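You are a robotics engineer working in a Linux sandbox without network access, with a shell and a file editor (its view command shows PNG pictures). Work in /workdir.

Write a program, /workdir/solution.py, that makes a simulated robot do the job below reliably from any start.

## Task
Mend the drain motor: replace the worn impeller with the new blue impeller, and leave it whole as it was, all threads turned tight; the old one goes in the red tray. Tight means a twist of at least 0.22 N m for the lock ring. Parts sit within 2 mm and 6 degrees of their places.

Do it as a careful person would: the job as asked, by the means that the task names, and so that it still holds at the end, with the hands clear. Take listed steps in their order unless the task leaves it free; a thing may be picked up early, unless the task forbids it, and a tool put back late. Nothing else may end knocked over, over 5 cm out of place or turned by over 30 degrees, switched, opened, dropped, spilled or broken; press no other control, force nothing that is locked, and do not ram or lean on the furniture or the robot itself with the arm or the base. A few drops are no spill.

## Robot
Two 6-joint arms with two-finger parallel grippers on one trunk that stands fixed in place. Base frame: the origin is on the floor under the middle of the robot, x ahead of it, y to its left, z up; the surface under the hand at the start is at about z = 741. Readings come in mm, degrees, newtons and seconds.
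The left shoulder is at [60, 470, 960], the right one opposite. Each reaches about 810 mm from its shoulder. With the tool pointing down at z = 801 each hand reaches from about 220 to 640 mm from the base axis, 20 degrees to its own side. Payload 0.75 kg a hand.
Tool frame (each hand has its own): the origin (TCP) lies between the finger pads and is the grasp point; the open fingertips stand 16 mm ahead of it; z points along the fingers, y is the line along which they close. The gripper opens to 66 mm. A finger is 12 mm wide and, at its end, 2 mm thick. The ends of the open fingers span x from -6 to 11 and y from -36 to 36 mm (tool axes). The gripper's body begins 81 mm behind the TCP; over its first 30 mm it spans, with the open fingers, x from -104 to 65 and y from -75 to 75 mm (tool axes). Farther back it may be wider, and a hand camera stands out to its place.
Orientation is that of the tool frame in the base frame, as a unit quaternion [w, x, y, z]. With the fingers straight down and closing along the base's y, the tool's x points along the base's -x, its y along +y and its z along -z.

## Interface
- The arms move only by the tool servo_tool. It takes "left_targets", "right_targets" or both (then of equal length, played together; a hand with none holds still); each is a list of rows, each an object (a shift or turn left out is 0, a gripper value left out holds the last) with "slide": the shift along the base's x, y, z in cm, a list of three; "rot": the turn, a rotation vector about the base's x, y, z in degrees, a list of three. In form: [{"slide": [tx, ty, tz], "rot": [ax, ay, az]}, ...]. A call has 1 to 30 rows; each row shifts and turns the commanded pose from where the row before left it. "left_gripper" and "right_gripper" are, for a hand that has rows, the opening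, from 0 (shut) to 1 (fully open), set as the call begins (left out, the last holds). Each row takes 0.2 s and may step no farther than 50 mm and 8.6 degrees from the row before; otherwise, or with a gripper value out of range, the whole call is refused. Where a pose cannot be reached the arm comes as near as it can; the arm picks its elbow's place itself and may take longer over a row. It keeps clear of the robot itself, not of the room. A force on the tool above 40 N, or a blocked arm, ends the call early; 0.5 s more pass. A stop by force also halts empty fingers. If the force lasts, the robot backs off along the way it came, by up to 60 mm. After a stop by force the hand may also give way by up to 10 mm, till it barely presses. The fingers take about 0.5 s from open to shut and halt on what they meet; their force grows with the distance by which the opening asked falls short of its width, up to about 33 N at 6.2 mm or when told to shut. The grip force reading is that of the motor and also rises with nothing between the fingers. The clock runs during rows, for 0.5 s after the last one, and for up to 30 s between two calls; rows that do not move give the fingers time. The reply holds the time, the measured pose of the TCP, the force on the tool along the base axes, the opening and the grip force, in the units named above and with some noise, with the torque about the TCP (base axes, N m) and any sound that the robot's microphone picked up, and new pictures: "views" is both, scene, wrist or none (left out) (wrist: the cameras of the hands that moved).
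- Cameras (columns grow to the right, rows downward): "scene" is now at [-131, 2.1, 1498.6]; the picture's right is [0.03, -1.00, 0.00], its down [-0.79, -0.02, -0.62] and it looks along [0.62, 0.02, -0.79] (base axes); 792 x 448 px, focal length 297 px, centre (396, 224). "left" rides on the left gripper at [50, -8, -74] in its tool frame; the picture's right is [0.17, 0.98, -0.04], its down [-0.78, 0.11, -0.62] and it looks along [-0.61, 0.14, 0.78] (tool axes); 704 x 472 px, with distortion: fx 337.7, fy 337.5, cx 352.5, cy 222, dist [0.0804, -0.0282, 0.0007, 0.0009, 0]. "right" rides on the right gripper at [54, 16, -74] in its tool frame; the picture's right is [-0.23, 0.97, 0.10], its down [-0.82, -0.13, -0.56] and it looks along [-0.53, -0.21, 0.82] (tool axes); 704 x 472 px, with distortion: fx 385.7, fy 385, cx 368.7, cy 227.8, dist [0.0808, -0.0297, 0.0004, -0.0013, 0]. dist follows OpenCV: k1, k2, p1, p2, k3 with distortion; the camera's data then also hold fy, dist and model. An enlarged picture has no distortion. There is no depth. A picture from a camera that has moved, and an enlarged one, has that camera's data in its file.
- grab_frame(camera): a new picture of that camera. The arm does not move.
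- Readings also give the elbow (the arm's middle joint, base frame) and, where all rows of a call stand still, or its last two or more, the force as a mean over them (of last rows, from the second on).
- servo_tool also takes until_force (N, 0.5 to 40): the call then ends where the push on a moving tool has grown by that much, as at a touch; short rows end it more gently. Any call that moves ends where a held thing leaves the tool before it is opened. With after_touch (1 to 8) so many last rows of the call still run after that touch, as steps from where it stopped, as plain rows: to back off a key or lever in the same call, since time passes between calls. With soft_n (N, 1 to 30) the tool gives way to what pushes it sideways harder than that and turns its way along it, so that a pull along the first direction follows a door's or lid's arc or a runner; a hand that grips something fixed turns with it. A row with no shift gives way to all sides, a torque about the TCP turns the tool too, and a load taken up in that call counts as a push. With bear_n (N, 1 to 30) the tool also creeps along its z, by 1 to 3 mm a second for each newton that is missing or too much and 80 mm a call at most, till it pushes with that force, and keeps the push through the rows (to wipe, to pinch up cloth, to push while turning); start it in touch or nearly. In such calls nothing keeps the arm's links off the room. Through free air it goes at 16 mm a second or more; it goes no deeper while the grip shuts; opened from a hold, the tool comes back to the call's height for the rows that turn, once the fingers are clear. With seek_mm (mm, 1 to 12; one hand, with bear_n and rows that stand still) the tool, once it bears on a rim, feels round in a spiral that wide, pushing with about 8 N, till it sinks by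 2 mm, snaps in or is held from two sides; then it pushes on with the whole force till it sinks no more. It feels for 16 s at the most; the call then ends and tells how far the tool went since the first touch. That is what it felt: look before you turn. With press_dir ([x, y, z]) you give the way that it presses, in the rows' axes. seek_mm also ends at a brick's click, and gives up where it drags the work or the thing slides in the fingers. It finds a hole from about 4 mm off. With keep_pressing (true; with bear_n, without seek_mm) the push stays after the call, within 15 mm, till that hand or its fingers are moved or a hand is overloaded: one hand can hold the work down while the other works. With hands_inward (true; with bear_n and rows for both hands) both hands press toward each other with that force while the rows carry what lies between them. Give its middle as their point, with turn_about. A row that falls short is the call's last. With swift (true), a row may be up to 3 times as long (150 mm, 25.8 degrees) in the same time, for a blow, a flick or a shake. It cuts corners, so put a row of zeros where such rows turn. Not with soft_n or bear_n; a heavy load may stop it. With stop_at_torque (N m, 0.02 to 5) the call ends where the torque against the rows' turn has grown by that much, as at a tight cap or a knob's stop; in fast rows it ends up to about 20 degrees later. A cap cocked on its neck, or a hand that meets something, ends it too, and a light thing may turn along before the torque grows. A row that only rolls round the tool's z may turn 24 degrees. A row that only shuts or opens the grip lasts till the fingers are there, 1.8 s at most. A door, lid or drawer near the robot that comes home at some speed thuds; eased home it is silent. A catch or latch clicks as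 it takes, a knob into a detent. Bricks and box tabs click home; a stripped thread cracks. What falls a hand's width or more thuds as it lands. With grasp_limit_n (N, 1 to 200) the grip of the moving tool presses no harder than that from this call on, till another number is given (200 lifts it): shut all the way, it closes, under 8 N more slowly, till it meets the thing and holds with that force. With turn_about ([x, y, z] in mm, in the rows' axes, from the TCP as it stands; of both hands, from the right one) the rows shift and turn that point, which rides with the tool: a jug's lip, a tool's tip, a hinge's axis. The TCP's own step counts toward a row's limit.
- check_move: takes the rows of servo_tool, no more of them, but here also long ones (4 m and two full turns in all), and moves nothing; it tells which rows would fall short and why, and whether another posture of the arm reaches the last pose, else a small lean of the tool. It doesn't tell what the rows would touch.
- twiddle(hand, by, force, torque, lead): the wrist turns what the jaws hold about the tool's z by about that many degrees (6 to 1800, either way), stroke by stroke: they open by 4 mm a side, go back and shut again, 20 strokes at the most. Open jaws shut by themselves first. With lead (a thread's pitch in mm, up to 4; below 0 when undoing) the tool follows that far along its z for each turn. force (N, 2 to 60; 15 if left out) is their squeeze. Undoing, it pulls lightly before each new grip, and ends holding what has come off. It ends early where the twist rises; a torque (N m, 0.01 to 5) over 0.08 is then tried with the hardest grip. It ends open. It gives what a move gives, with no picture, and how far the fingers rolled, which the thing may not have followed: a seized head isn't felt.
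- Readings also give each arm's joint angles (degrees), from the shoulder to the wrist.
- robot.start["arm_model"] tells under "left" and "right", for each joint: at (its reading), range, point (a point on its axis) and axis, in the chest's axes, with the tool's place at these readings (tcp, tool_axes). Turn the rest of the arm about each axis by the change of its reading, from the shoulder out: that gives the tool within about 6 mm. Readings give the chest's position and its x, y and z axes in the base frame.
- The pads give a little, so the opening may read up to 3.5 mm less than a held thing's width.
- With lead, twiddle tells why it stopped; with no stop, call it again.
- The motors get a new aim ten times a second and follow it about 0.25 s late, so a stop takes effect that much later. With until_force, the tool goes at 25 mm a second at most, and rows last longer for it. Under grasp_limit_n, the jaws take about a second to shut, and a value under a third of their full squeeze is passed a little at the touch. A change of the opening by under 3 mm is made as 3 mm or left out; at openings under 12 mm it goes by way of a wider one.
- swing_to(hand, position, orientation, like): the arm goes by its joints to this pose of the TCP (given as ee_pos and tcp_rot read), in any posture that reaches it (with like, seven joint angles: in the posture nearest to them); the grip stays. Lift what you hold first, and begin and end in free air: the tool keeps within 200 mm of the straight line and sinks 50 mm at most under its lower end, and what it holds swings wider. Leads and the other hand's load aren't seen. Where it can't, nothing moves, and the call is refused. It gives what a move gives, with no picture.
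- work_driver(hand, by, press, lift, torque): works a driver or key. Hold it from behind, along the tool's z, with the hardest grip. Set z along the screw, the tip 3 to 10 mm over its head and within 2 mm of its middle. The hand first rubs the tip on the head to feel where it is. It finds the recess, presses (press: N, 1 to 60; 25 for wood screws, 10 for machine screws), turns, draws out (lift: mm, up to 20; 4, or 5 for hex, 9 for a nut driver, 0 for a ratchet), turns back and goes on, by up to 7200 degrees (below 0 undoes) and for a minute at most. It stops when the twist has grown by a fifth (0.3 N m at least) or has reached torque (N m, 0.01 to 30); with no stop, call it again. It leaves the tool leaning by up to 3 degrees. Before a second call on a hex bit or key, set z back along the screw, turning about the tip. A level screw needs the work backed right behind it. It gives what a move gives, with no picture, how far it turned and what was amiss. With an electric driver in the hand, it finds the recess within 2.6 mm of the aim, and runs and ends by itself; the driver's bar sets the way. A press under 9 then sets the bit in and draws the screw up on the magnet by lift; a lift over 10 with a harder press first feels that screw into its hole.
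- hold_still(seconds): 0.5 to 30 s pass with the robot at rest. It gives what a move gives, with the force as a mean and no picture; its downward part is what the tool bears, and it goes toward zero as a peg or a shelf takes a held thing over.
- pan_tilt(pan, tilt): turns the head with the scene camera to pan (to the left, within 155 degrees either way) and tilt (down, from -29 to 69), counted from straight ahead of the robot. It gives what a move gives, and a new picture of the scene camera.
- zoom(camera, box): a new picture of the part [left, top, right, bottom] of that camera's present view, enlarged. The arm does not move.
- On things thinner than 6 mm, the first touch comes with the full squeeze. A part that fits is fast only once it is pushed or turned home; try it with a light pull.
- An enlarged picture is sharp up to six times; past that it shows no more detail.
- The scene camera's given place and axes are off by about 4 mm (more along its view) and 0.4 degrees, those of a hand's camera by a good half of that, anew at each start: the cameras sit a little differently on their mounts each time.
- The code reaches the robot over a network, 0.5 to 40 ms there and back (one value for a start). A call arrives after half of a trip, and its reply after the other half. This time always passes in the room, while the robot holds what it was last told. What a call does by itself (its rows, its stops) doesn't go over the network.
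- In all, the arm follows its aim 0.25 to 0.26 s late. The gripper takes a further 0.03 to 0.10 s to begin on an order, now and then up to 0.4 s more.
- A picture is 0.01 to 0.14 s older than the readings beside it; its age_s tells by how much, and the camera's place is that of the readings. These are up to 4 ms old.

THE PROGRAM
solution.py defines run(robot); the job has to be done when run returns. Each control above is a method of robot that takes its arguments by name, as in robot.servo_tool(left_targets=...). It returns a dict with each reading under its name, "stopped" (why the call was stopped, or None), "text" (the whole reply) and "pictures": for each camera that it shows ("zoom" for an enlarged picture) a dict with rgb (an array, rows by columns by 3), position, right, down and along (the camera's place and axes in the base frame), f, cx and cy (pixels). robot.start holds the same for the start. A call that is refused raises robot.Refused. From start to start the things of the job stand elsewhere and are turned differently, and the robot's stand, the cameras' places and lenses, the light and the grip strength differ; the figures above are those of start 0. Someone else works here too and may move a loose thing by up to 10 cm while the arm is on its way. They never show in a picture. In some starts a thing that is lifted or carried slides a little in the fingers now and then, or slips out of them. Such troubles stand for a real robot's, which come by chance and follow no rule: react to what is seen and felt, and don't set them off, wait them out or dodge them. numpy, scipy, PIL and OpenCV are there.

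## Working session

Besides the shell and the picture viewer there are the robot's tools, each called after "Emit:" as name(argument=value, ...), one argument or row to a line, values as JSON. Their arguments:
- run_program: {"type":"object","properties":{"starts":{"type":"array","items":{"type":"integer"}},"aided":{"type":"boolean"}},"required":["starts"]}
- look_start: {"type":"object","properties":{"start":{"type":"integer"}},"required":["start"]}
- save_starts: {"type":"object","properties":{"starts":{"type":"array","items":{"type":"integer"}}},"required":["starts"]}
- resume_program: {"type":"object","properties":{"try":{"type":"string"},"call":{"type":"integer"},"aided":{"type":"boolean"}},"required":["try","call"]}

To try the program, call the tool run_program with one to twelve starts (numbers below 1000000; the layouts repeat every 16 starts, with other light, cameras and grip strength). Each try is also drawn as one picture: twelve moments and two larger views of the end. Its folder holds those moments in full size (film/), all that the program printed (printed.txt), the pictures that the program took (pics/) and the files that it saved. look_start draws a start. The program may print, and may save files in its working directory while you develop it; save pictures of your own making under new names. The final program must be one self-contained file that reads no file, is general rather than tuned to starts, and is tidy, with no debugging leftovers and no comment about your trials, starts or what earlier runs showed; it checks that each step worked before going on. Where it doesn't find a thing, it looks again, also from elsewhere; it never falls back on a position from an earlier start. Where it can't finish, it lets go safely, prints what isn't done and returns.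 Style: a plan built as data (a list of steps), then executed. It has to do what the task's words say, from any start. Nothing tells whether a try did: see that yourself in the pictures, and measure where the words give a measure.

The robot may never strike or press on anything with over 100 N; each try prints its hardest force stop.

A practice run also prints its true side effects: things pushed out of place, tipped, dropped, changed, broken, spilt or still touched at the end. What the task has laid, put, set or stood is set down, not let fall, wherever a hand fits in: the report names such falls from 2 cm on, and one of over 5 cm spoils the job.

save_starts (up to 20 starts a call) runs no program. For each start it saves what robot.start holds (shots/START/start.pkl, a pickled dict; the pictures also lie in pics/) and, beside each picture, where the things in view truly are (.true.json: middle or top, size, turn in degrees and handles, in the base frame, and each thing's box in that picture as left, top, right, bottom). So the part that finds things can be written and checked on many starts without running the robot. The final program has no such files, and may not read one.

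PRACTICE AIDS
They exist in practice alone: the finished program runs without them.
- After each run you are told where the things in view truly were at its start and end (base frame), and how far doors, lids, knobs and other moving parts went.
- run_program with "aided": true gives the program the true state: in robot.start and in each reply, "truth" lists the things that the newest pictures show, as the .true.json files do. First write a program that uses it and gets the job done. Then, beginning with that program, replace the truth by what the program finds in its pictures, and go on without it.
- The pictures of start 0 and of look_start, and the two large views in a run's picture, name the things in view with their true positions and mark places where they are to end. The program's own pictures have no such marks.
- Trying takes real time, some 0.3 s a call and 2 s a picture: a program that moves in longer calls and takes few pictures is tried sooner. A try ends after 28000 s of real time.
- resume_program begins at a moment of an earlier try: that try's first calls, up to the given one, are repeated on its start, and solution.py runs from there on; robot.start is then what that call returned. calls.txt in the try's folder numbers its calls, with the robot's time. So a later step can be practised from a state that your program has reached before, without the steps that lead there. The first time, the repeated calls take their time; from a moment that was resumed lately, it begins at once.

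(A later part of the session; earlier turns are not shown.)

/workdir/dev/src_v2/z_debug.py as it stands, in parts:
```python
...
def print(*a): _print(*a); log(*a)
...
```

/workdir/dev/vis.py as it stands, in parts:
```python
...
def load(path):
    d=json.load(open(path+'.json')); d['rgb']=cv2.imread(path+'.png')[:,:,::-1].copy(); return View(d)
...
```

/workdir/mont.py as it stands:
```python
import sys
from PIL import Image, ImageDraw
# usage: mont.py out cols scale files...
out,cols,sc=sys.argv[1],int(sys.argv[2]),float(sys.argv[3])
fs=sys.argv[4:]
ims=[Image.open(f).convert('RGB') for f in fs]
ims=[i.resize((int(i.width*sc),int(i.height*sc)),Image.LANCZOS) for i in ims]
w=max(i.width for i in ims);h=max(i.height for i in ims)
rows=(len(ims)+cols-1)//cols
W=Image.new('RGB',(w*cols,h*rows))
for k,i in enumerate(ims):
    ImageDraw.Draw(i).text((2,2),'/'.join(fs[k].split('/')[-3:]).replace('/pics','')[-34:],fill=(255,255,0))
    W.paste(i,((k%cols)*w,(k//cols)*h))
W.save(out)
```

```bash
cd /workdir && sed -n 520,800p src/e_job.py; sed -n 1,130p runs/055_start160010/calls.txt | tr '\n' ';' | cut -c1-4000; ls runs/055_start160010/pics | grep png | tr '\n' ' '
```

```text
        return (self.cover.pose.at - place)[2] < 2.5 and angle(self.cover.pose.axis, UP) < 3

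    def ring_sits(self):
        return self.see_ring() < 10.5

    # The steps of the plan

    def find_motor(self):
        self.survey()
        for self.motor in self.motor_places():
            free_side = self.motor + 40 * unit(self.motor - self.tray)
            self.arm = min(self.arms, key=lambda arm: length(free_side - arm.shoulder))
            with suppress(Failed):
                return self.calibrate()
        raise Failed("the motor is nowhere to be seen")

    def draw_in(self):
        """Bring the motor nearer if the hand cannot stand upright over it."""
        beyond = length((self.motor - self.arm.shoulder)[:2]) - 550
        if beyond > 10:
            self.motor_home = self.motor if self.motor_home is None else self.motor_home
            self.slide_motor(self.motor - self.arm.facing(self.motor)[:, 0] * beyond)
        if self.motor_home is not None:
            self.calibrate()

    def map_bench(self):
        """Correct the scene camera so that it sees the motor where the working arm does."""
        self.survey()
        agreement, seen = locate(self.map.view, WHOLE_MOTOR, Pose(self.motor, self.ring.pose.axes), self.scale,
                                 within=25, height=0.5, tilt=0.1)
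        if agreement > SEEN:
            self.scene_error, self.first_view = self.scene_error + seen.at - self.motor, None
            self.survey()
        log('  TRAY', self.tray, self.scene_error)

    def set_aside(self, part):
        self.put_aside(self.take_off(self.arm, part) if part.fitted else self.pick(part))

    def discard(self, part):
        if not part.fitted and self.map.filled(self.tray):
            return
        arm = self.take_off(self.arm_for([self.motor, self.tray], lean=28), part) if part.fitted else self.pick(part)
        around = turn(np.outer(np.arange(0, 360, 10), UP))[:, 0] * 30
        for _ in range(3):
            floor = self.tray + arm.offset + UP * 4
            self.hover(arm, floor)
            if self.see_held(arm).share(is_red, floor + around) > 0.8:
                self.set_down(arm)
            self.survey()
            if not arm.load:
                break
        if arm.load or not self.map.filled(self.tray):
            raise Failed(f"the {part.name} is not in the tray")

    def fit(self, part, sits):
        """Put a part in its place on the motor; sits tells whether it is there."""
        arm = self.arm
        if arm.load is not part:
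            self.fetch(part)
        self.engage(part)
        arm.creep(self.carry_pose(self.over_motor(part.seat - 3)), lag=8)
        log('  HOME', (arm.tool.place(arm.held.at) - self.over_motor(part.seat)) @ arm.facing(self.motor))
        self.let_go(arm)
        if not sits():
            raise Failed(f"the {part.name} does not sit in its place")
        part.fitted = True

    def start_ring(self):
        """Set the ring on its thread; the cover goes back first if it has come off with the ring."""
        ring = self.ring
        if not self.cover.fitted:
            self.set_aside(ring)
            self.fit(self.cover, self.cover_sits)
        with suppress(Failed):
            ring.fitted = not self.arm.load and self.on_motor(ring.pose.at) and self.ring_sits()
        if not ring.fitted:
            self.fit(ring, self.ring_sits)

    def tighten(self):
        """Run the ring down stroke by stroke; where it binds too high, take it off and start it anew."""
        twist = 0.0
        for _ in range(8):
            if not self.ring.fitted:
                self.start_ring()
            height = self.grip_ring(STROKE / 2)
            twist = self.run_down(push=5 if height > 4.5 else 12 + 30 * twist)
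            self.let_go(self.arm)
            if twist >= TIGHT:
                if any(self.see_ring(roll) < 2.5 for roll in (0, 90, -90)):
                    return
                self.unscrew()
        raise Failed("the lock ring does not run down tight")

    def clear_up(self):
        if self.motor_home is not None:
            self.slide_motor(self.motor_home)
        for arm in self.arms:
            self.stand_aside(arm)

    def regroup(self):
        """Get back to empty hands and a fresh view, after a step has gone wrong."""
        for arm in self.arms:
            arm.relax()
            part, last = arm.load, arm.tool.place(arm.held.at)
            if part and not self.holds(arm, part):
                part.pose = Pose(self.over_motor(part.seat) if self.on_motor(last) else np.r_[last[:2], self.level])
                part.fitted = part.fitted and last[2] < self.over_motor(part.entry)[2]
                arm.load = None
            if not arm.load:
                arm.grip(arm.width + 25)
            elif part is self.ring and length(last - self.over_motor(part.seat)) < 5:
                self.let_go(arm)
            elif self.on_motor(last):
                self.pull_off(arm)
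        self.survey()
        for arm in self.arms:
            if arm.load:
                self.put_aside(arm)
        if self.ring.pose:
            self.refind_motor()

    def withdraw(self, arm):
        """Set down what a hand may still hold, and get it out of the way."""
        if arm.load:
            arm.creep(arm.tool.shifted(UP * (self.level - arm.tool.at[2])), lag=4)
            self.let_go(arm)
        self.stand_aside(arm)


class Step(NamedTuple):
    words: str
    action: Callable
    arguments: tuple = ()


def plan(job):
    return [
        Step("find the motor", job.find_motor),
        Step("have the motor within reach", job.draw_in),
        Step("map the bench", job.map_bench),
        Step("unscrew the lock ring and set it aside", job.set_aside, (job.ring,)),
        Step("lift off the pump cover and set it aside", job.set_aside, (job.cover,)),
        Step("lay the worn impeller in the red tray", job.discard, (job.worn,)),
        Step("push the blue impeller onto the shaft", job.fit, (job.new, job.press_impeller)),
        Step("put the pump cover back", job.fit, (job.cover, job.cover_sits)),
        Step("put the lock ring back", job.start_ring),
        Step("turn the lock ring tight", job.tighten),
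        Step("leave the motor in its place, with the hands clear", job.clear_up),
    ]


def succeeds(job, words, action, *arguments):
    try:
        log('STEP', words)
        action(*arguments)
    except (Failed, job.robot.Refused, ValueError, cv2.error) as trouble:
        print(f"Trouble in '{words}': {trouble}")
        return False
    return True


def carry_out(job, step):
    """Try a step till it has worked; tell whether it has."""
    for _ in range(ATTEMPTS):
        if succeeds(job, step.words, step.action, *step.arguments):
            return True
        if not any(succeeds(job, "free the hands and look again", job.regroup) for _ in range(ATTEMPTS)):
            break
    return False


def run(robot):
    job = Job(robot)
    steps = plan(job)
    while steps and carry_out(job, steps[0]):
        steps.pop(0)
    for arm in job.arms:
        with suppress(Failed, robot.Refused):
            job.withdraw(arm)
    print("Not done: " + "; ".join(step.words for step in steps) if steps else "The drain motor is mended.")
1 0.7 s swing_to;2 3.3 s servo_tool;3 4.0 s swing_to;4 6.7 s servo_tool;5 7.7 s pan_tilt;6 7.7 s zoom;7 8.6 s swing_to;8 12.3 s servo_tool;9 13.4 s servo_tool;10 13.4 s grab_frame;11 15.4 s servo_tool;12 15.4 s grab_frame;13 17.1 s servo_tool;14 17.1 s grab_frame;15 18.9 s servo_tool;16 20.4 s servo_tool;17 20.4 s grab_frame;18 25.3 s servo_tool;19 25.3 s grab_frame;20 26.7 s servo_tool;21 31.3 s servo_tool;22 35.6 s servo_tool;23 35.6 s grab_frame;24 37.3 s servo_tool;25 38.0 s swing_to;26 43.9 s servo_tool;27 44.9 s pan_tilt;28 45.0 s zoom;29 46.2 s pan_tilt;30 46.2 s zoom;31 47.0 s swing_to;32 53.6 s servo_tool;33 59.9 s servo_tool;34 66.2 s servo_tool;35 66.2 s grab_frame;36 67.8 s servo_tool;37 69.5 s servo_tool;38 71.0 s servo_tool;39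 73.1 s servo_tool;40 78.9 s servo_tool;41 84.4 s servo_tool;42 85.5 s servo_tool;43 86.8 s servo_tool;44 88.7 s servo_tool;45 89.8 s servo_tool;46 95.2 s servo_tool;47 100.5 s servo_tool;48 100.5 s grab_frame;49 102.2 s servo_tool;50 103.9 s servo_tool;51 105.4 s servo_tool;52 111.4 s servo_tool;53 117.3 s servo_tool;54 118.4 s servo_tool;55 119.9 s servo_tool;56 121.8 s servo_tool;57 122.9 s servo_tool;58 128.9 s servo_tool;59 134.6 s servo_tool;60 134.6 s grab_frame;61 136.3 s servo_tool;62 137.2 s servo_tool;63 139.0 s servo_tool;64 139.9 s servo_tool;65 141.4 s servo_tool;66 147.3 s servo_tool;67 153.2 s servo_tool;68 154.3 s servo_tool;69 155.9 s servo_tool;70 157.8 s servo_tool;71 163.1 s servo_tool;72 168.4 s servo_tool;73 168.4 s grab_frame;74 170.2 s servo_tool;75 171.1 s servo_tool;76 172.8 s servo_tool;77 174.3 s servo_tool;78 180.4 s servo_tool;79 186.3 s servo_tool;80 187.4 s servo_tool;81 188.9 s servo_tool;82 190.8 s servo_tool;83 196.8 s servo_tool;84 202.5 s servo_tool;85 202.5 s grab_frame;86 204.0 s servo_tool;87 204.9 s servo_tool;88 206.7 s servo_tool;89 207.6 s servo_tool;90 208.5 s servo_tool;91 210.0 s servo_tool;92 216.0 s servo_tool;93 221.9 s servo_tool;94 223.0 s servo_tool;95 224.2 s servo_tool;96 225.3 s servo_tool;97 226.4 s servo_tool;98 227.7 s servo_tool;99 228.8 s servo_tool;100 230.7 s servo_tool;101 232.6 s servo_tool;102 233.7 s servo_tool;103 239.7 s servo_tool;104 245.4 s servo_tool;105 245.4 s grab_frame;106 247.2 s servo_tool;107 248.1 s servo_tool;108 249.8 s servo_tool;109 251.3 s servo_tool;110 256.9 s servo_tool;111 258.1 s servo_tool;112 259.6 s servo_tool;113 260.7 s servo_tool;114 262.0 s servo_tool;115 263.9 s servo_tool;116 264.6 s swing_to;117 268.4 s servo_tool;118 269.4 s pan_tilt;119 269.4 s zoom;120 270.2 s swing_to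;121 274.0 s servo_tool;122 275.1 s servo_tool;123 275.1 s grab_frame;124 281.1 s servo_tool;125 281.1 s grab_frame;126 282.5 s servo_tool;127 283.8 s servo_tool;128 284.9 s servo_tool;129 286.2 s servo_tool;130 288.6 s servo_tool;
000_left.png 000_right.png 000_scene.png 006_scene.png 007_zoom.png 012_left.png 014_left.png 016_left.png 020_left.png 023_left.png 028_left.png 034_scene.png 035_zoom.png 036_scene.png 037_zoom.png 045_left.png 064_left.png 079_left.png 096_left.png 111_left.png 134_left.png 148_scene.png 149_zoom.png 153_left.png 155_left.png 165_scene.png 166_zoom.png 170_left.png 172_left.png 182_scene.png 183_zoom.png 187_left.png 189_left.png 199_scene.png 200_zoom.png 205_left.png 207_left.png 217_scene.png 218_zoom.png 223_left.png 
```

View /workdir/runs/055_start160010/film.png

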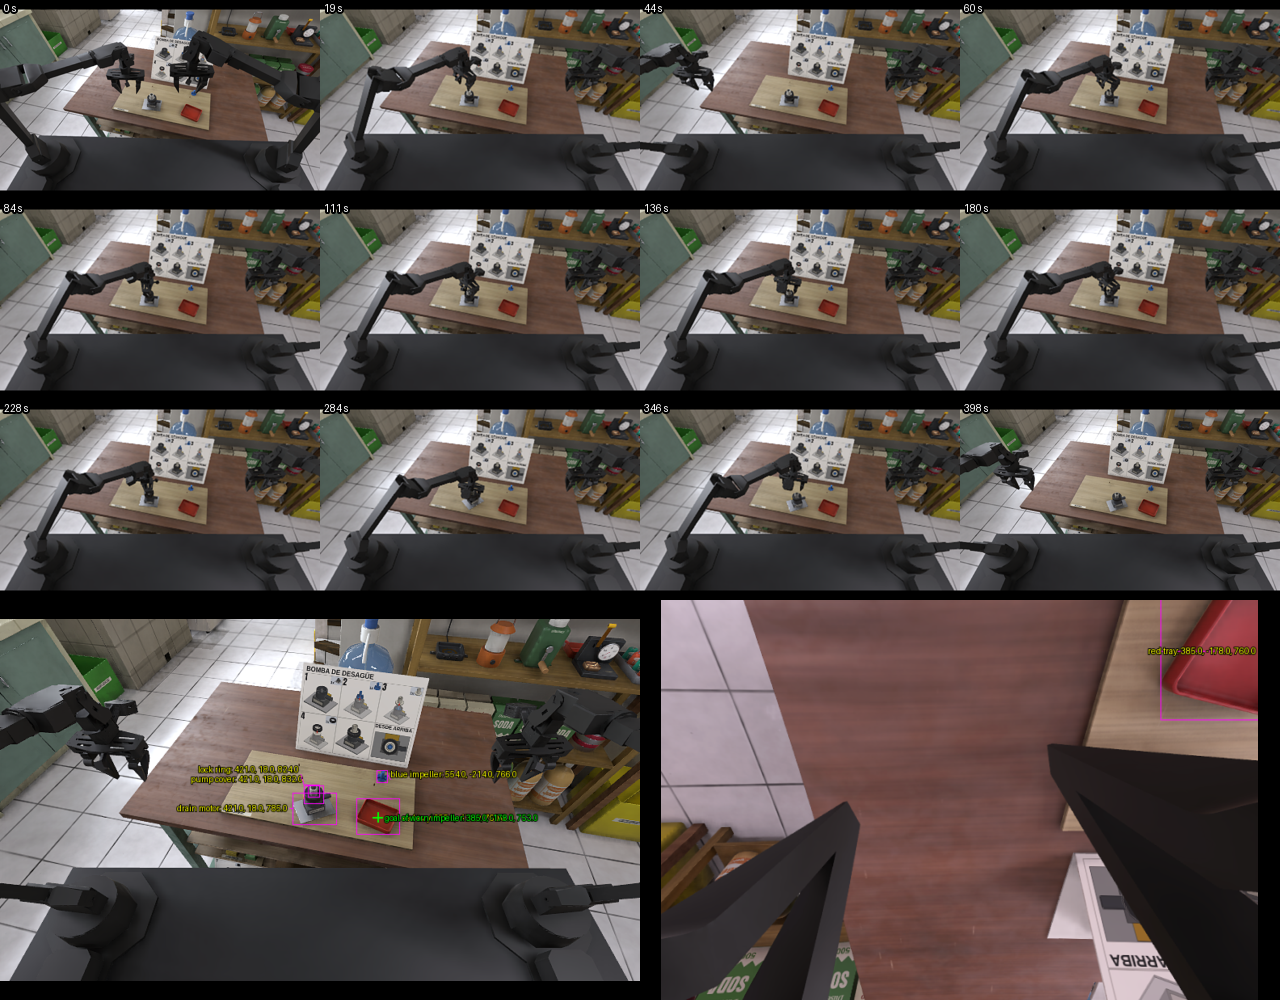

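```bash
cd /workdir && P=runs/055_start160010/pics; python3 mont.py pics/m.png 3 0.75 $P/045_left.png $P/064_left.png $P/079_left.png $P/096_left.png $P/111_left.png $P/134_left.png $P/153_left.png $P/155_left.png $P/172_left.png; cat src/d_arm.py
```

```text
# -------------------------------------------------------------------- arms

class Chain:
    """Kinematics of one arm, from the robot's own model of it."""
    JOINTS = [0, 1, 3, 4, 5, 6]

    def __init__(self, model, chest):
        self.rest, self.limits, points, axes = (np.array(model[key])[self.JOINTS]
                                                for key in ("at", "range", "point", "axis"))
        self.points, self.axes = points + chest, unit(axes)
        self.tool = Pose(np.add(model["tcp"], chest), frame(model["tool_axes"]))

    def forward(self, joints):
        """The tool's pose, and its change with each joint."""
        link, points, axes = Pose(np.zeros(3)), [], []
        for point, axis, rotation in zip(self.points, self.axes, turn(self.axes * (joints - self.rest)[:, None])):
            points.append(link.place(point))
            axes.append(link.axes @ axis)
            link = link @ Pose(point - rotation @ point, rotation)
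        tool = link @ self.tool
        return tool, np.c_[np.radians(np.cross(axes, tool.at - points)), axes].T

    def inverse(self, pose, joints):
        for _ in range(60):
            tool, slope = self.forward(joints)
            error = np.r_[pose.at - tool.at, turn_of(pose.axes @ tool.axes.T)]
            step = np.linalg.solve(slope.T @ slope + 0.01 * np.eye(6), slope.T @ error)
            joints = np.clip(joints + step * 15 / max(15, np.abs(step).max()), *self.limits.T)
            if np.abs(step).max() < 2e-3:
                break
        return joints


class Arm:
    """One arm, with its sag, joint friction and hand-eye errors taken out."""
    STIFFNESS = 3500.0  # of shoulder and elbow, in N mm per degree
    FIRM = 22.0         # the hardest push, in N

    def __init__(self, robot, side):
        self.robot, self.side = robot, side
        self.chain = Chain(robot.start["arm_model"][side], robot.start["chest position"])
        self.shoulder = self.chain.points[1]
        self.friction = np.array([0.25, 0.6, 0.5, 0.05, 0.1, 0.35])  # how far a joint trails its aim
        self.sag = np.array([0.0, -1.0, -0.5, 0.0, 0.0, 0.0])       # how far it hangs below it
        self.lean = np.zeros(3)         # error of the read orientation, in axes that turn with the arm
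        self.mount = Pose(np.zeros(3))  # error of the read pose that rolls with the hand
        self.drags = [-3.5]             # the force read while the empty hand rises
        self.finger_fits = []
        self.fingers = np.zeros(3)      # where the camera sees the TCP, against where it should
        self.offset = np.zeros(3)       # where this arm finds things, against where the working arm does
        self.load = None                # the part in the fingers
        self.held = Pose(np.zeros(3))   # and its pose in the tool frame
        self.read(robot.start)
        self.aim = self.joints

    def read(self, reply):
        """Take in a reply; the pose reading adds digits to the joint readings."""
        joints = np.array(reply[f"{self.side}_joint angles"])[Chain.JOINTS]
        tool, slope = self.chain.forward(joints)
        axes = Rotation.from_quat(np.roll(reply[f"{self.side}_tcp_rot"], -1)).as_matrix()
        error = np.r_[reply[f"{self.side}_ee_pos"] - tool.at, turn_of(axes @ tool.axes.T), np.zeros(6)]
        weight = np.repeat([10, 16, 25, 25], 3)
        self.joints = joints + np.linalg.lstsq(np.r_[slope, np.eye(6)] * weight[:, None], error * weight, rcond=None)[0]
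        self.flange = self.chain.forward(self.joints)[0]
        self.width = reply[f"{self.side}_gripper_width"]
        self.twist = reply[f"{self.side}_wrist_torque"][2]
        self.force = reply[f"{self.side}_force"][2]

    @property
    def heavy(self):
        """Whether the hand, having just risen, bears more than a light part."""
        return self.force < np.median(self.drags) - 3

    @property
    def slant(self):
        """How far the load's top points away from the wrist, about the line along which the fingers close."""
        return np.degrees(np.arctan2(-self.held.axis[0], -self.held.axis[2]))

    def facing(self, point):
        """Axes with x pointing level from the shoulder toward a point."""
        return turn(UP * heading(point - self.shoulder))

    def hand(self, flange):
        hand = flange @ self.mount
        return Pose(hand.at, turn(self.facing(hand.at) @ self.lean) @ hand.axes)

    @property
    def tool(self):
        return self.hand(self.flange) @ Pose(self.fingers)

    def joints_for(self, tool, near):
        hand = tool @ Pose(-self.fingers)
        hand = Pose(hand.at, turn(self.facing(hand.at) @ -self.lean) @ hand.axes)
        return self.chain.inverse(hand @ self.mount.inverse(), near)

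    def stance(self, point, tilt=None, roll=0.0):
        """The tool at a point, leaning outward by tilt, or by the least that reaches."""
        tilt = self.tilt_to_reach(point) if tilt is None else tilt
        return Pose(point, self.facing(point) @ turn([0, -tilt, 0]) @ turn(UP * roll) @ TOOL_DOWN)

    def tilt_to_reach(self, point):
        """The least outward lean of the tool with which the arm gets to a point; 90 if none does."""
        tilts = np.radians(np.arange(90))
        offset = point - self.shoulder
        wrist = np.hypot(length(offset[..., :2])[..., None] - HAND * np.sin(tilts),
                         offset[..., 2:] + HAND * np.cos(tilts))
        return np.cumprod(wrist > REACH, -1).sum(-1)

    def reachable(self, tool):
        """A pose, leant outward as far as the arm needs to get there."""
        leant = turn(np.outer(np.arange(60), -self.facing(tool.at)[:, 1])) @ tool.axes
        return Pose(tool.at, leant[length(tool.at - HAND * leant[:, :, 2] - self.shoulder).clip(REACH).argmin()])

    def manages(self, tool):
        """Whether the arm gets to a pose with its wrist well bent and no joint at its limit."""
        joints = self.joints_for(tool, self.chain.rest)
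        return (length(tool.at - HAND * tool.axis - self.shoulder) < REACH and joints[4] > 18 and abs(joints[3]) < 80
                and np.abs(joints - self.chain.limits.T).min() > 4)

    def servo(self, aims, opening=None, **options):
        """Play joint aims as rows."""
        if opening is not None:
            options[f"{self.side}_gripper"] = float(np.clip(opening / WIDE, 0, 1))
        for chunk in np.array_split(aims, (len(aims) + 29) // 30):
            poses = [self.chain.forward(aim)[0] for aim in (self.aim, *chunk)]
            rows = [{"slide": ((b.at - a.at) / 10).tolist(), "rot": turn_of(b.axes @ a.axes.T).tolist()}
                    for a, b in zip(poses, poses[1:])]
            reply = self.robot.servo_tool(**{f"{self.side}_targets": rows}, **options)
            self.read(reply)
            self.aim = chunk[-1]
            if reply["stopped"]:
                self.aim = self.joints
                raise Failed(f"the {self.side} arm {reply['stopped']}")
            if "out of reach" in reply["text"]:
                return self.anchor()

    def anchor(self):
        """Command the present pose absolutely, so that later rows start from a known command."""
        aim = self.joints + self.sag
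        pose = self.chain.forward(aim)[0]
        with suppress(self.robot.Refused):
            self.read(self.robot.swing_to(hand=self.side, position=pose.at.tolist(), like=np.insert(aim, 2, 0).tolist(),
                                          orientation=np.roll(Rotation.from_matrix(pose.axes).as_quat(), 1).tolist()))
            self.aim = aim

    def move(self, goal, speed=30.0, spin=6.0, free=True, push=0.0, **options):
        """Go straight to a pose, at so many mm and degrees a row.

        Each joint is aimed ahead by its friction. What is left over after a
        move through free air corrects the estimates of sag and friction.
        """
        start, goal = self.tool, self.reachable(goal)
        roll = self.joints_for(goal, self.joints * [1, 1, 1, 1, 1, 0])[5] - self.joints[5]
        roll *= self.chain.axes[5] @ self.chain.tool.axis
        swing = turn_of(goal.axes @ turn(UP * -roll) @ start.axes.T)
        rows = 1 + int(max(length(goal.at - start.at) / speed, length(swing + start.axis * roll) / spin,
                           length(swing + goal.axis * roll) / spin))
        path = [self.joints]
        for part in np.arange(1, rows + 1) / rows:
            axes = turn(swing * part) @ start.axes @ turn(UP * roll * part)
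            path.append(self.joints_for(Pose(start.at + (goal.at - start.at) * part, axes), path[-1]))
        ways = np.clip(np.diff(path, axis=0) * rows / 0.15, -1, 1)
        ways = np.r_[ways[:1], ways]
        slack = np.clip(self.aim - self.joints - self.sag, -self.friction - 0.1, self.friction + 0.1)
        aims = path + self.sag + self.friction * ways + slack * (1 - np.abs(ways))
        if push:
            lever = np.degrees(self.chain.forward(self.joints)[1][2, 1:3])
            lead = push * lever / self.STIFFNESS + np.sign(lever) * self.friction[1:3]
            aims[:, 1:3] = (path + self.sag)[:, 1:3] - lead
        self.servo([*np.linspace(self.aim, aims[0], 5 if push else 2)[1:-1], *aims, aims[-1]], **options)
        if free:
            if not self.load and (goal.at - start.at)[2] > 15 + 3 * length((goal.at - start.at)[:2]):
                self.drags.append(self.force)
            short = np.clip(path[-1] - self.joints, -1, 1)
            self.sag = self.sag + short * [0.3, 0.5, 0.4, 0.15, 0.15, 0.2]
            self.friction = np.clip(self.friction + 0.15 * short * ways[-1], 0, 1.2)

    def creep(self, goal, lag):
        """Go up or down to a pose in small steps, keeping to the vertical through it.

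        Gives up where the hand is held back by lag mm; tells whether it got there.
        """
        aim = UP * (self.tool.at - goal.at)
        way = -np.sign(aim[2])
        while way * (self.tool.at - goal.at)[2] < 0:
            error = self.tool.at - goal.at
            behind = way * (aim - error)[2]
            if behind > lag or abs(self.force) > self.FIRM:
                return False
            most = 0.35 * max(behind - 1, 0)
            aim = np.r_[(aim - 0.7 * error)[:2].clip(-most, most), aim[2] + 3 * way]
            self.move(goal.shifted(aim), free=False)
        return True

    def trim(self, point, carried, tolerance):
        """Bring a point of the tool frame over a point, by kicks that free the wrist from its friction."""
        aim = self.joints + self.sag
        for attempt in range(10):
            error = (point - self.tool.place(carried))[:2]
            if length(error) < tolerance:
                return
            step, slope = np.zeros(6), self.chain.forward(self.joints)[1][:2, 3:5] * (1 + carried[2] / HAND)
            step[3:5] = np.linalg.lstsq(slope, error, rcond=None)[0].clip(-2, 2)
            aim = np.r_[aim[:3], (self.joints + self.sag + step)[3:]]
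            kick = np.sign(step) * (np.abs(step) > 0.07) * 0.06 * (3 + attempt)
            self.servo([aim + kick, aim])

    def relax(self):
        """Stop pushing on whatever the hand touches."""
        self.servo(np.linspace(self.aim, self.joints + self.sag, 4)[1:])

    def grip(self, opening):
        self.servo([self.aim] * 4, opening)

    def look(self):
        """A picture of the hand's camera, placed truly, with the fingers left out."""
        reply = self.robot.grab_frame(camera=self.side)
        view = View(reply["pictures"][self.side])
        hand = self.hand(self.flange)
        view.camera = hand @ self.flange.inverse() @ view.camera
        if self.width > 62 and len(self.finger_fits) < 7:
            agreement, pose = locate(view, Fingers(self.width), hand, 1.0, within=6.5, height=3, tilt=0.01)
            if agreement > 0.45:
                self.finger_fits.append(hand.inverse().place(pose.at))
                self.fingers = np.median(self.finger_fits, 0)
        for finger in Fingers(self.width).bodies():
            view.block(self.tool.place(finger))
        return view

    def calibrate(self, sightings):
        """Learn the hand-eye errors from sightings of one upright thing.

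        Each sighting is the read flange pose, the camera's pose on the hand and
        the thing's pose before the camera at nominal size. Gives the thing's
        place and scale.
        """
        def misfit(x):
            self.lean, self.mount = x[4:7], Pose(np.r_[x[7:9], 0], turn(np.r_[x[9:11], 0]))
            seen = [self.hand(flange) @ camera @ Pose(thing.at * x[3], thing.axes)
                    for flange, camera, thing in sightings]
            return np.concatenate([np.r_[(pose.at - x[:3]) / [0.25, 0.25, 0.4], pose.axis[:2] / 0.008] for pose in seen]
                                  + [x[4:] / 5])

        flange, camera, thing = sightings[-1]
        best = least_squares(misfit, np.r_[(flange @ camera @ thing).at, 1, np.zeros(7)], loss="soft_l1").x
        if np.median(np.abs(misfit(best))) > 2 or not 0.8 < best[3] < 1.2:
            raise Failed("the views of the motor disagree")
        return best[:3], best[3]
```

View /workdir/pics/m.png

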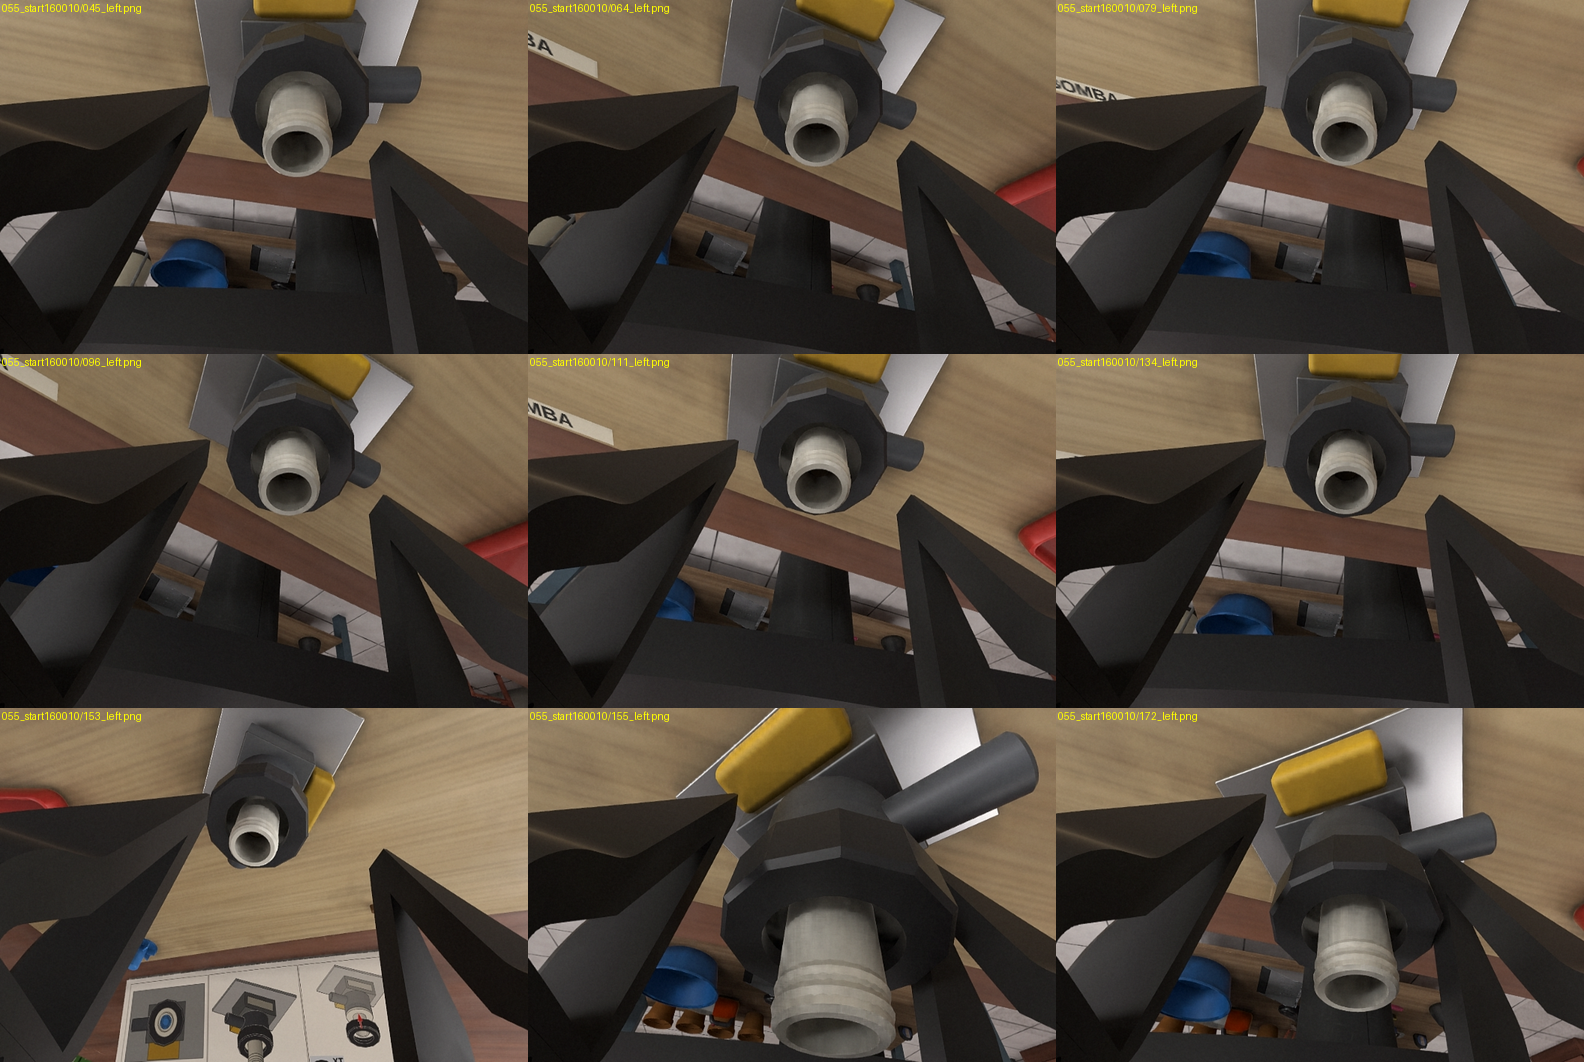

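```bash
cd /workdir && P=runs/055_start160010/pics; for n in 045 064 079 096 111 134 153 155 170 172 187 189 205 207 223; do python3 -c "
import json,sys
d=json.load(open('$P/${n}_left.json')); print('$n', d['position'], d['along'])"; done; python3 mont.py pics/m.png 3 0.65 $P/037_zoom.png $P/149_zoom.png $P/166_zoom.png $P/183_zoom.png $P/200_zoom.png $P/218_zoom.png
```

```text
045 [495.6, 62.2, 927.0] [-0.6456, 0.1405, -0.7507]
064 [495.4, 77.6, 937.8] [-0.642, -0.0863, -0.7619]
079 [496.1, 66.1, 936.6] [-0.6479, 0.0545, -0.7598]
096 [493.8, 83.8, 941.0] [-0.6317, -0.1605, -0.7584]
111 [494.3, 73.0, 939.2] [-0.6524, -0.0228, -0.7575]
134 [496.5, 62.8, 942.5] [-0.6374, 0.1111, -0.7625]
153 [391.8, 91.1, 962.6] [0.5254, -0.3871, -0.7577]
155 [494.6, 49.3, 873.1] [-0.6576, 0.0616, -0.7509]
170 [392.4, 69.3, 969.3] [0.5373, -0.4216, -0.7304]
172 [490.3, 47.7, 892.9] [-0.6249, 0.0149, -0.7806]
187 [375.7, 65.9, 967.1] [0.5096, -0.422, -0.7499]
189 [486.6, 36.5, 892.7] [-0.6278, 0.0209, -0.7781]
205 [375.2, 58.2, 959.7] [0.5125, -0.4344, -0.7407]
207 [482.9, 20.2, 892.7] [-0.6279, 0.0187, -0.7781]
223 [371.8, 49.2, 959.4] [0.5202, -0.4599, -0.7196]
```

View /workdir/pics/m.png

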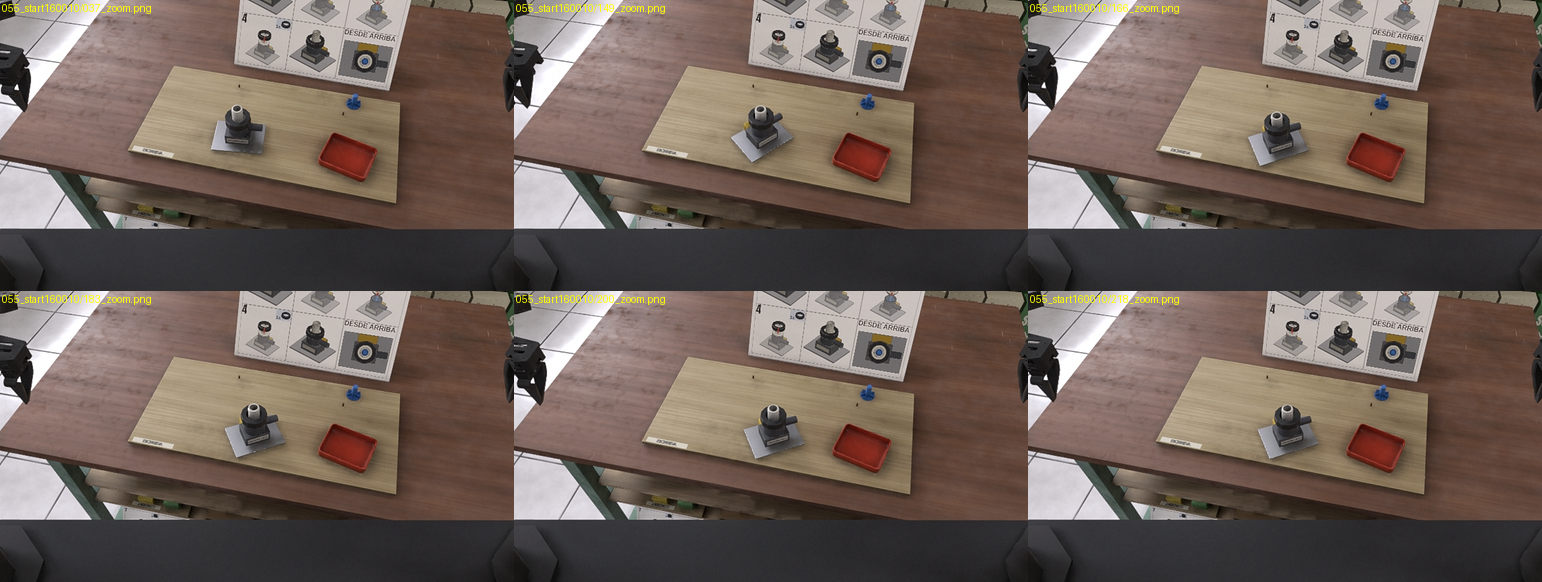

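```bash
cd /workdir && cat > solution.py <<'EOF'
def run(robot):
    s = robot.start
    print(s["text"][:900])
    r = robot.grab_frame(camera="left")
    for t in r.get("truth", []):
        print({k: v for k, v in t.items() if k not in ("box", "handles")})
    robot.zoom(camera="scene", box=[310, 160, 430, 280])
EOF
```

```text
(no output)
```

Emit:
resume_program(
  try="055_start160010",
  call=110,
  aided=true,
)

```text
start 160010: the program ran to its end; ended at 257 s after 2 calls; force stops 0; side effects: none; picture: runs/056_start160010/film.png
truly, at the start (base frame, mm): drain motor middle [446.0, 67.0, 785.0], turned -96.0 degrees; blue impeller middle [554.0, -214.0, 766.0], turned 103.0 degrees; pump cover middle [446.0, 67.0, 832.0], turned -96.0 degrees; lock ring middle [446.0, 67.0, 818.0], turned -96.0 degrees; scrap top [385.0, -178.0, 753.0], turned 63.0 degrees; drain motor parts board middle [485.0, -6.0, 749.0], turned -103.0 degrees; red tray middle [385.0, -178.0, 760.0], turned 63.0 degrees
truly, at the end (base frame, mm): drain motor middle [444.0, 46.0, 785.0], turned -53.0 degrees; blue impeller middle [554.0, -214.0, 766.0], turned 103.0 degrees; pump cover middle [444.0, 46.0, 832.0], turned -57.0 degrees; lock ring middle [444.0, 46.0, 824.0], turned -100.0 degrees; scrap top [385.0, -178.0, 753.0], turned 63.0 degrees; drain motor parts board middle [485.0, -6.0, 749.0], turned -103.0 degrees; red tray middle [385.0, -178.0, 760.0], turned 63.0 degrees; drain motor leaflet middle [752.0, -134.0, 871.0], turned -104.0 degrees
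time_s: 256.9
left_ee_pos: [444.7, 81.8, 824.8]
left_tcp_rot: [-0.016, 0.679, 0.734, 0.007]
left_force: [-5.3, 5.9, 0.0]
left_wrist_torque: [-0.1, -0.05, 0.04]
left_gripper_width: 0.0
left_gripper_force: 25.6
left_joint angles: [45.5, 49.2, 0.0, 57.7, -0.8, 75.1, -39.9]
left_elbow: [246.0, 279.9, 1111.0]
right_ee_pos: [330.6, -443.1, 1000.0]
right_tcp_rot: [0.003, -0.051, 0.999, -0.001]
right_force: [1.0, 0.0, 0.7]
right_wrist_torque: [0.03, -0.02, 0.01]
right_gripper_width: 65.9
right_gripper_force: 0.0
right_joint angles: [5.7, -15.3, 0.0, 117.9, -0.1, 77.2, -0.2]
right_elbow: [38.0, -472.1, 1265.1]
left joints allow a turn about the tool's z of: [130.0, -210.0]
chest position: [-0.0, 0.1, 959.9]
chest axes: [[1.0, 0.0, 0.0], [0.0, 1.0, 0.0], [0.0, 0.0, 1.0]]
head pan, tilt: [0.0, 52.0]
stopped in row 24 (left hand): the held thing left the tool; the commanded pose is now the measured 
{'name': 'drain motor', 'centre': [444.0, 46.0, 785.0], 'size': [117.0, 88.0, 70.0], 'yaw': -53.0, 'tilt': 0, 'foot_top_z': [749.0, 820.0]}
{'name': 'blue impeller', 'centre': [554.0, -214.0, 766.0], 'size': [36.0, 36.0, 33.0], 'yaw': 103.0, 'tilt': 0, 'foot_top_z': [749.0, 783.0]}
{'name': 'pump cover', 'centre': [444.0, 46.0, 832.0], 'size': [48.0, 48.0, 41.0], 'yaw': -57.0, 'tilt': 0, 'foot_top_z': [812.0, 853.0]}
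{'name': 'lock ring', 'centre': [444.0, 46.0, 824.0], 'size': [58.0, 58.0, 17.0], 'yaw': -100.0, 'tilt': 0, 'foot_top_z': [816.0, 833.0]}
{'name': 'scrap', 'top': [385.0, -178.0, 753.0], 'size': [104.0, 84.0], 'yaw': 63.0}
{'name': 'drain motor parts board', 'centre': [485.0, -6.0, 749.0], 'size': [604.0, 292.0, 20.0], 'yaw': -103.0, 'tilt': 0, 'foot_top_z': [739.0, 759.0]}
{'name': 'red tray', 'centre': [385.0, -178.0, 760.0], 'size': [110.0, 90.0, 22.0], 'yaw': 63.0, 'tilt': 0, 'foot_top_z': [749.0, 771.0]}
{'name': 'drain motor leaflet', 'centre': [752.0, -134.0, 871.0], 'size': [420.0, 193.0, 265.0], 'yaw': -104.0, 'tilt': 0, 'foot_top_z': [739.0, 1004.0]}
```

Emit:
resume_program(
  try="055_start160010",
  call=109,
  aided=true,
)

```text
start 160010: the program ran to its end; ended at 251 s after 2 calls; force stops 0; side effects: dp ring is still touched; picture: runs/057_start160010/film.png
truly, at the start (base frame, mm): drain motor middle [446.0, 67.0, 785.0], turned -96.0 degrees; blue impeller middle [554.0, -214.0, 766.0], turned 103.0 degrees; pump cover middle [446.0, 67.0, 832.0], turned -96.0 degrees; lock ring middle [446.0, 67.0, 818.0], turned -96.0 degrees; scrap top [385.0, -178.0, 753.0], turned 63.0 degrees; drain motor parts board middle [485.0, -6.0, 749.0], turned -103.0 degrees; red tray middle [385.0, -178.0, 760.0], turned 63.0 degrees
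truly, at the end (base frame, mm): drain motor middle [444.0, 68.0, 785.0], turned -97.0 degrees; blue impeller middle [554.0, -214.0, 766.0], turned 103.0 degrees; pump cover middle [445.0, 68.0, 832.0], turned -96.0 degrees; lock ring middle [444.0, 68.0, 825.0], turned -95.0 degrees; scrap top [385.0, -178.0, 753.0], turned 63.0 degrees; drain motor parts board middle [485.0, -6.0, 749.0], turned -103.0 degrees; red tray middle [385.0, -178.0, 760.0], turned 63.0 degrees; drain motor leaflet middle [752.0, -134.0, 871.0], turned -104.0 degrees
time_s: 251.3
left_ee_pos: [440.9, 64.8, 833.9]
left_tcp_rot: [0.001, 0.983, -0.183, 0.009]
left_force: [-3.5, 3.2, 2.1]
left_mean force: [-3.86, 2.69, 2.04]
left_wrist_torque: [-0.04, -0.11, 0.05]
left_gripper_width: 54.6
left_gripper_force: 33.1
left_joint angles: [46.9, 48.5, 0.0, 57.1, -0.5, 73.5, -154.1]
left_elbow: [240.0, 277.0, 1114.0]
right_ee_pos: [330.6, -443.3, 999.7]
right_tcp_rot: [0.003, -0.052, 0.999, -0.001]
right_force: [-0.1, 0.6, 2.3]
right_mean force: [0.42, 0.71, 2.07]
right_wrist_torque: [0.02, 0.06, -0.04]
right_gripper_width: 65.9
right_gripper_force: 0.1
right_joint angles: [5.7, -15.3, 0.0, 117.9, -0.1, 77.2, -0.2]
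right_elbow: [37.9, -472.1, 1265.0]
left joints allow a turn about the tool's z of: [20.0, -330.0]
chest position: [-0.0, 0.1, 959.9]
chest axes: [[1.0, 0.0, 0.0], [0.0, 1.0, 0.0], [0.0, 0.0, 1.0]]
head pan, tilt: [0.0, 52.0]
{'name': 'drain motor', 'centre': [444.0, 68.0, 785.0], 'size': [117.0, 88.0, 70.0], 'yaw': -97.0, 'tilt': 0, 'foot_top_z': [749.0, 820.0]}
{'name': 'blue impeller', 'centre': [554.0, -214.0, 766.0], 'size': [36.0, 36.0, 33.0], 'yaw': 103.0, 'tilt': 0, 'foot_top_z': [749.0, 783.0]}
{'name': 'pump cover', 'centre': [445.0, 68.0, 832.0], 'size': [48.0, 48.0, 41.0], 'yaw': -96.0, 'tilt': 0, 'foot_top_z': [812.0, 853.0]}
{'name': 'lock ring', 'centre': [444.0, 68.0, 825.0], 'size': [58.0, 58.0, 17.0], 'yaw': -95.0, 'tilt': 0, 'foot_top_z': [816.0, 833.0]}
{'name': 'scrap', 'top': [385.0, -178.0, 753.0], 'size': [104.0, 84.0], 'yaw': 63.0}
{'name': 'drain motor parts board', 'centre': [485.0, -6.0, 749.0], 'size': [604.0, 292.0, 20.0], 'yaw': -103.0, 'tilt': 0, 'foot_top_z': [739.0, 759.0]}
{'name': 'red tray', 'centre': [385.0, -178.0, 760.0], 'size': [110.0, 90.0, 22.0], 'yaw': 63.0, 'tilt': 0, 'foot_top_z': [749.0, 771.0]}
{'name': 'drain motor leaflet', 'centre': [752.0, -134.0, 871.0], 'size': [420.0, 193.0, 265.0], 'yaw': -104.0, 'tilt': 0, 'foot_top_z': [739.0, 1004.0]}
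```

```bash
cd /workdir && python3 mont.py pics/m.png 2 1 $(ls runs/057_start160010/pics/*_left.png | tail -1) $(ls runs/056_start160010/pics/*_left.png | tail -1); ls dev; cat src/z_debug.py; cat mk.sh
```

```text
__pycache__
a1.py
a2.py
a3.py
a4.py
a5.py
a6.py
a7.py
a8.py
arm.py
b1.py
b2.py
b3.py
b4.py
b5.py
b6.py
bundle.py
c1.py
c2.py
c3.py
cs.py
dims.py
ex.py
exp_sag.py
exp_trim.py
fake.py
final_v1.py
final_v2.py
fit.py
fr.py
hi.py
kin.py
lr.py
ly.py
ly2.py
ly3.py
mg.py
pull.py
q.py
refit.py
show.py
sp.py
src_v1
src_v1b
src_v2
tp.py
tr.py
tw.py
vis.py
z_drop.py
z_topple.py


# ---- development harness
import pickle as _pk, os as _os, traceback as _tb, sys as _sys
np.set_printoptions(precision=1, suppress=True, linewidth=220)
_logf = open('log.txt', 'w'); _st = dict(logged={}, n=0, truth={}, k=0, pic=None)
_print = print
def log(*a): _print(_st['n'], *a, file=_logf, flush=True)
def print(*a): _print(*a); log(*a)
def _name(s): return next((k for k, v in globals().items() if v is s or type(v) is list and any(x is s for x in v)), type(s).__name__)
_locate = locate
def locate(view, shape, guess, scale, *a, **k):
    q, pose = _locate(view, shape, guess, scale, *a, **k)
    _os.makedirs('fits', exist_ok=True); _st['k'] += 1
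    tag = f"{_st['n']:03d}_{_st['k']:03d}_{_name(shape)}"
    _pk.dump(dict(pic=_st['pic'], camera=tuple(view.camera), clear=np.packbits(view.clear), shape=_name(shape), guess=tuple(guess), scale=scale, a=a, k=k, q=q, pose=tuple(pose), truth=dict(_st['truth']), opening=getattr(shape, 'opening', 0)), open(f'fits/{tag}.pkl', 'wb'))
    log('  fit', _st['k'], _name(shape), '%.2f' % q, pose.at, 'd', pose.at - guess.at, 'tilt', turn_of(align(UP, pose.axis))[:2])
    return q, pose
_move = Arm.move
def _m(self, goal, *a, **k):
    _move(self, goal, *a, **k)
    if _sys._getframe(2).f_code.co_name != 'tighten': log('  move', _sys._getframe(1 + (_sys._getframe(1).f_code.co_name == 'creep')).f_code.co_name, self.side[0], goal.at, 'at', self.tool.at, 'F', round(_st['r'][self.side + '_force'][2]), 'w', self.width)
Arm.move = _m
_trim = Arm.trim
def _t(self, point, carried, *a, **k):
    n = _st['n']; e = self.tool.place(carried) - point; _trim(self, point, carried, *a, **k); log('  trim', _st['n'] - n, e, self.tool.place(carried) - point)
Arm.trim = _t
def _far(a, b): return a is None or np.abs(np.subtract(a[0], b[0])).max() > 0.5 or abs((a[2] or 0) - (b[2] or 0)) > 1
class _Robot:
    def __init__(s, r): s.r = r; s.start = r.start; s.Refused = r.Refused
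    def __getattr__(s, n):
        def f(**k):
            r = getattr(s.r, n)(**k); _st['n'] += 1; _st['r'] = r
            for p in (r.get('pictures') or {}).values(): _st['pic'] = dict(p, rgb=cv2.imencode('.png', np.asarray(p['rgb']))[1])
            extra = [l for l in r['text'].split('\n') if l and not l.startswith(('time_s', 'left_', 'right_', 'chest', 'head', 'left joints', 'right joints', 'stops so far', 'stopped in'))]
            if r['stopped'] or extra and n == 'servo_tool': log('  TEXT', r['stopped'], *extra)
            for t in r.get('truth') or []:
                if 'centre' in t and 'board' not in t['name']:
                    v = (t['centre'], t.get('yaw'), t.get('tilt'))
                    if _far(_st['logged'].get(t['name']), v): _st['logged'][t['name']] = v; log('     TRUE', t['name'], *v, *([t.get('size')] if t['name'] not in _st['truth'] else []))
                    _st['truth'][t['name']] = v
            return r
        return f
_run = run
def run(robot):
    try: _run(_Robot(robot))
    except Exception: log(_tb.format_exc()); print(_tb.format_exc()[-130:])
def gather(job, shape, pose, top):
    arm = job.arm
    for h, roll, out in ((65, 0, 0), (40, 120, 0), (40, -120, 0), (40, 0, -25)):
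        job.travel(arm, arm.stance(pose.at + UP * (top + h) + arm.facing(pose.at)[:, 0] * out, roll=roll), opening=WIDE)
        locate(arm.look(), shape, pose, job.scale, within=10, height=0.5, tilt=0.1)
_servo = Arm.servo
def _s(self, aims, *a, **k):
    j = self.joints; p = self.tool.at; _servo(self, aims, *a, **k)
    log('    J', _sys._getframe(1).f_code.co_name, 'dq', (100 * (self.joints - j)).astype(int)[:5], 'lag', (100 * (self.aim - self.joints)).astype(int), 'sag', (100 * self.sag).astype(int)[:5], 'dp', (self.tool.at - p) @ self.facing(p))
Arm.servo = _s
#!/bin/bash
# mk.sh [final]
cd /workdir
if [ "$1" = final ]; then cat src/[a-y]_*.py | grep -v "^ *log(" > solution.py; else cat src/[a-z]_*.py > solution.py; fi
python3 -m py_compile solution.py
```

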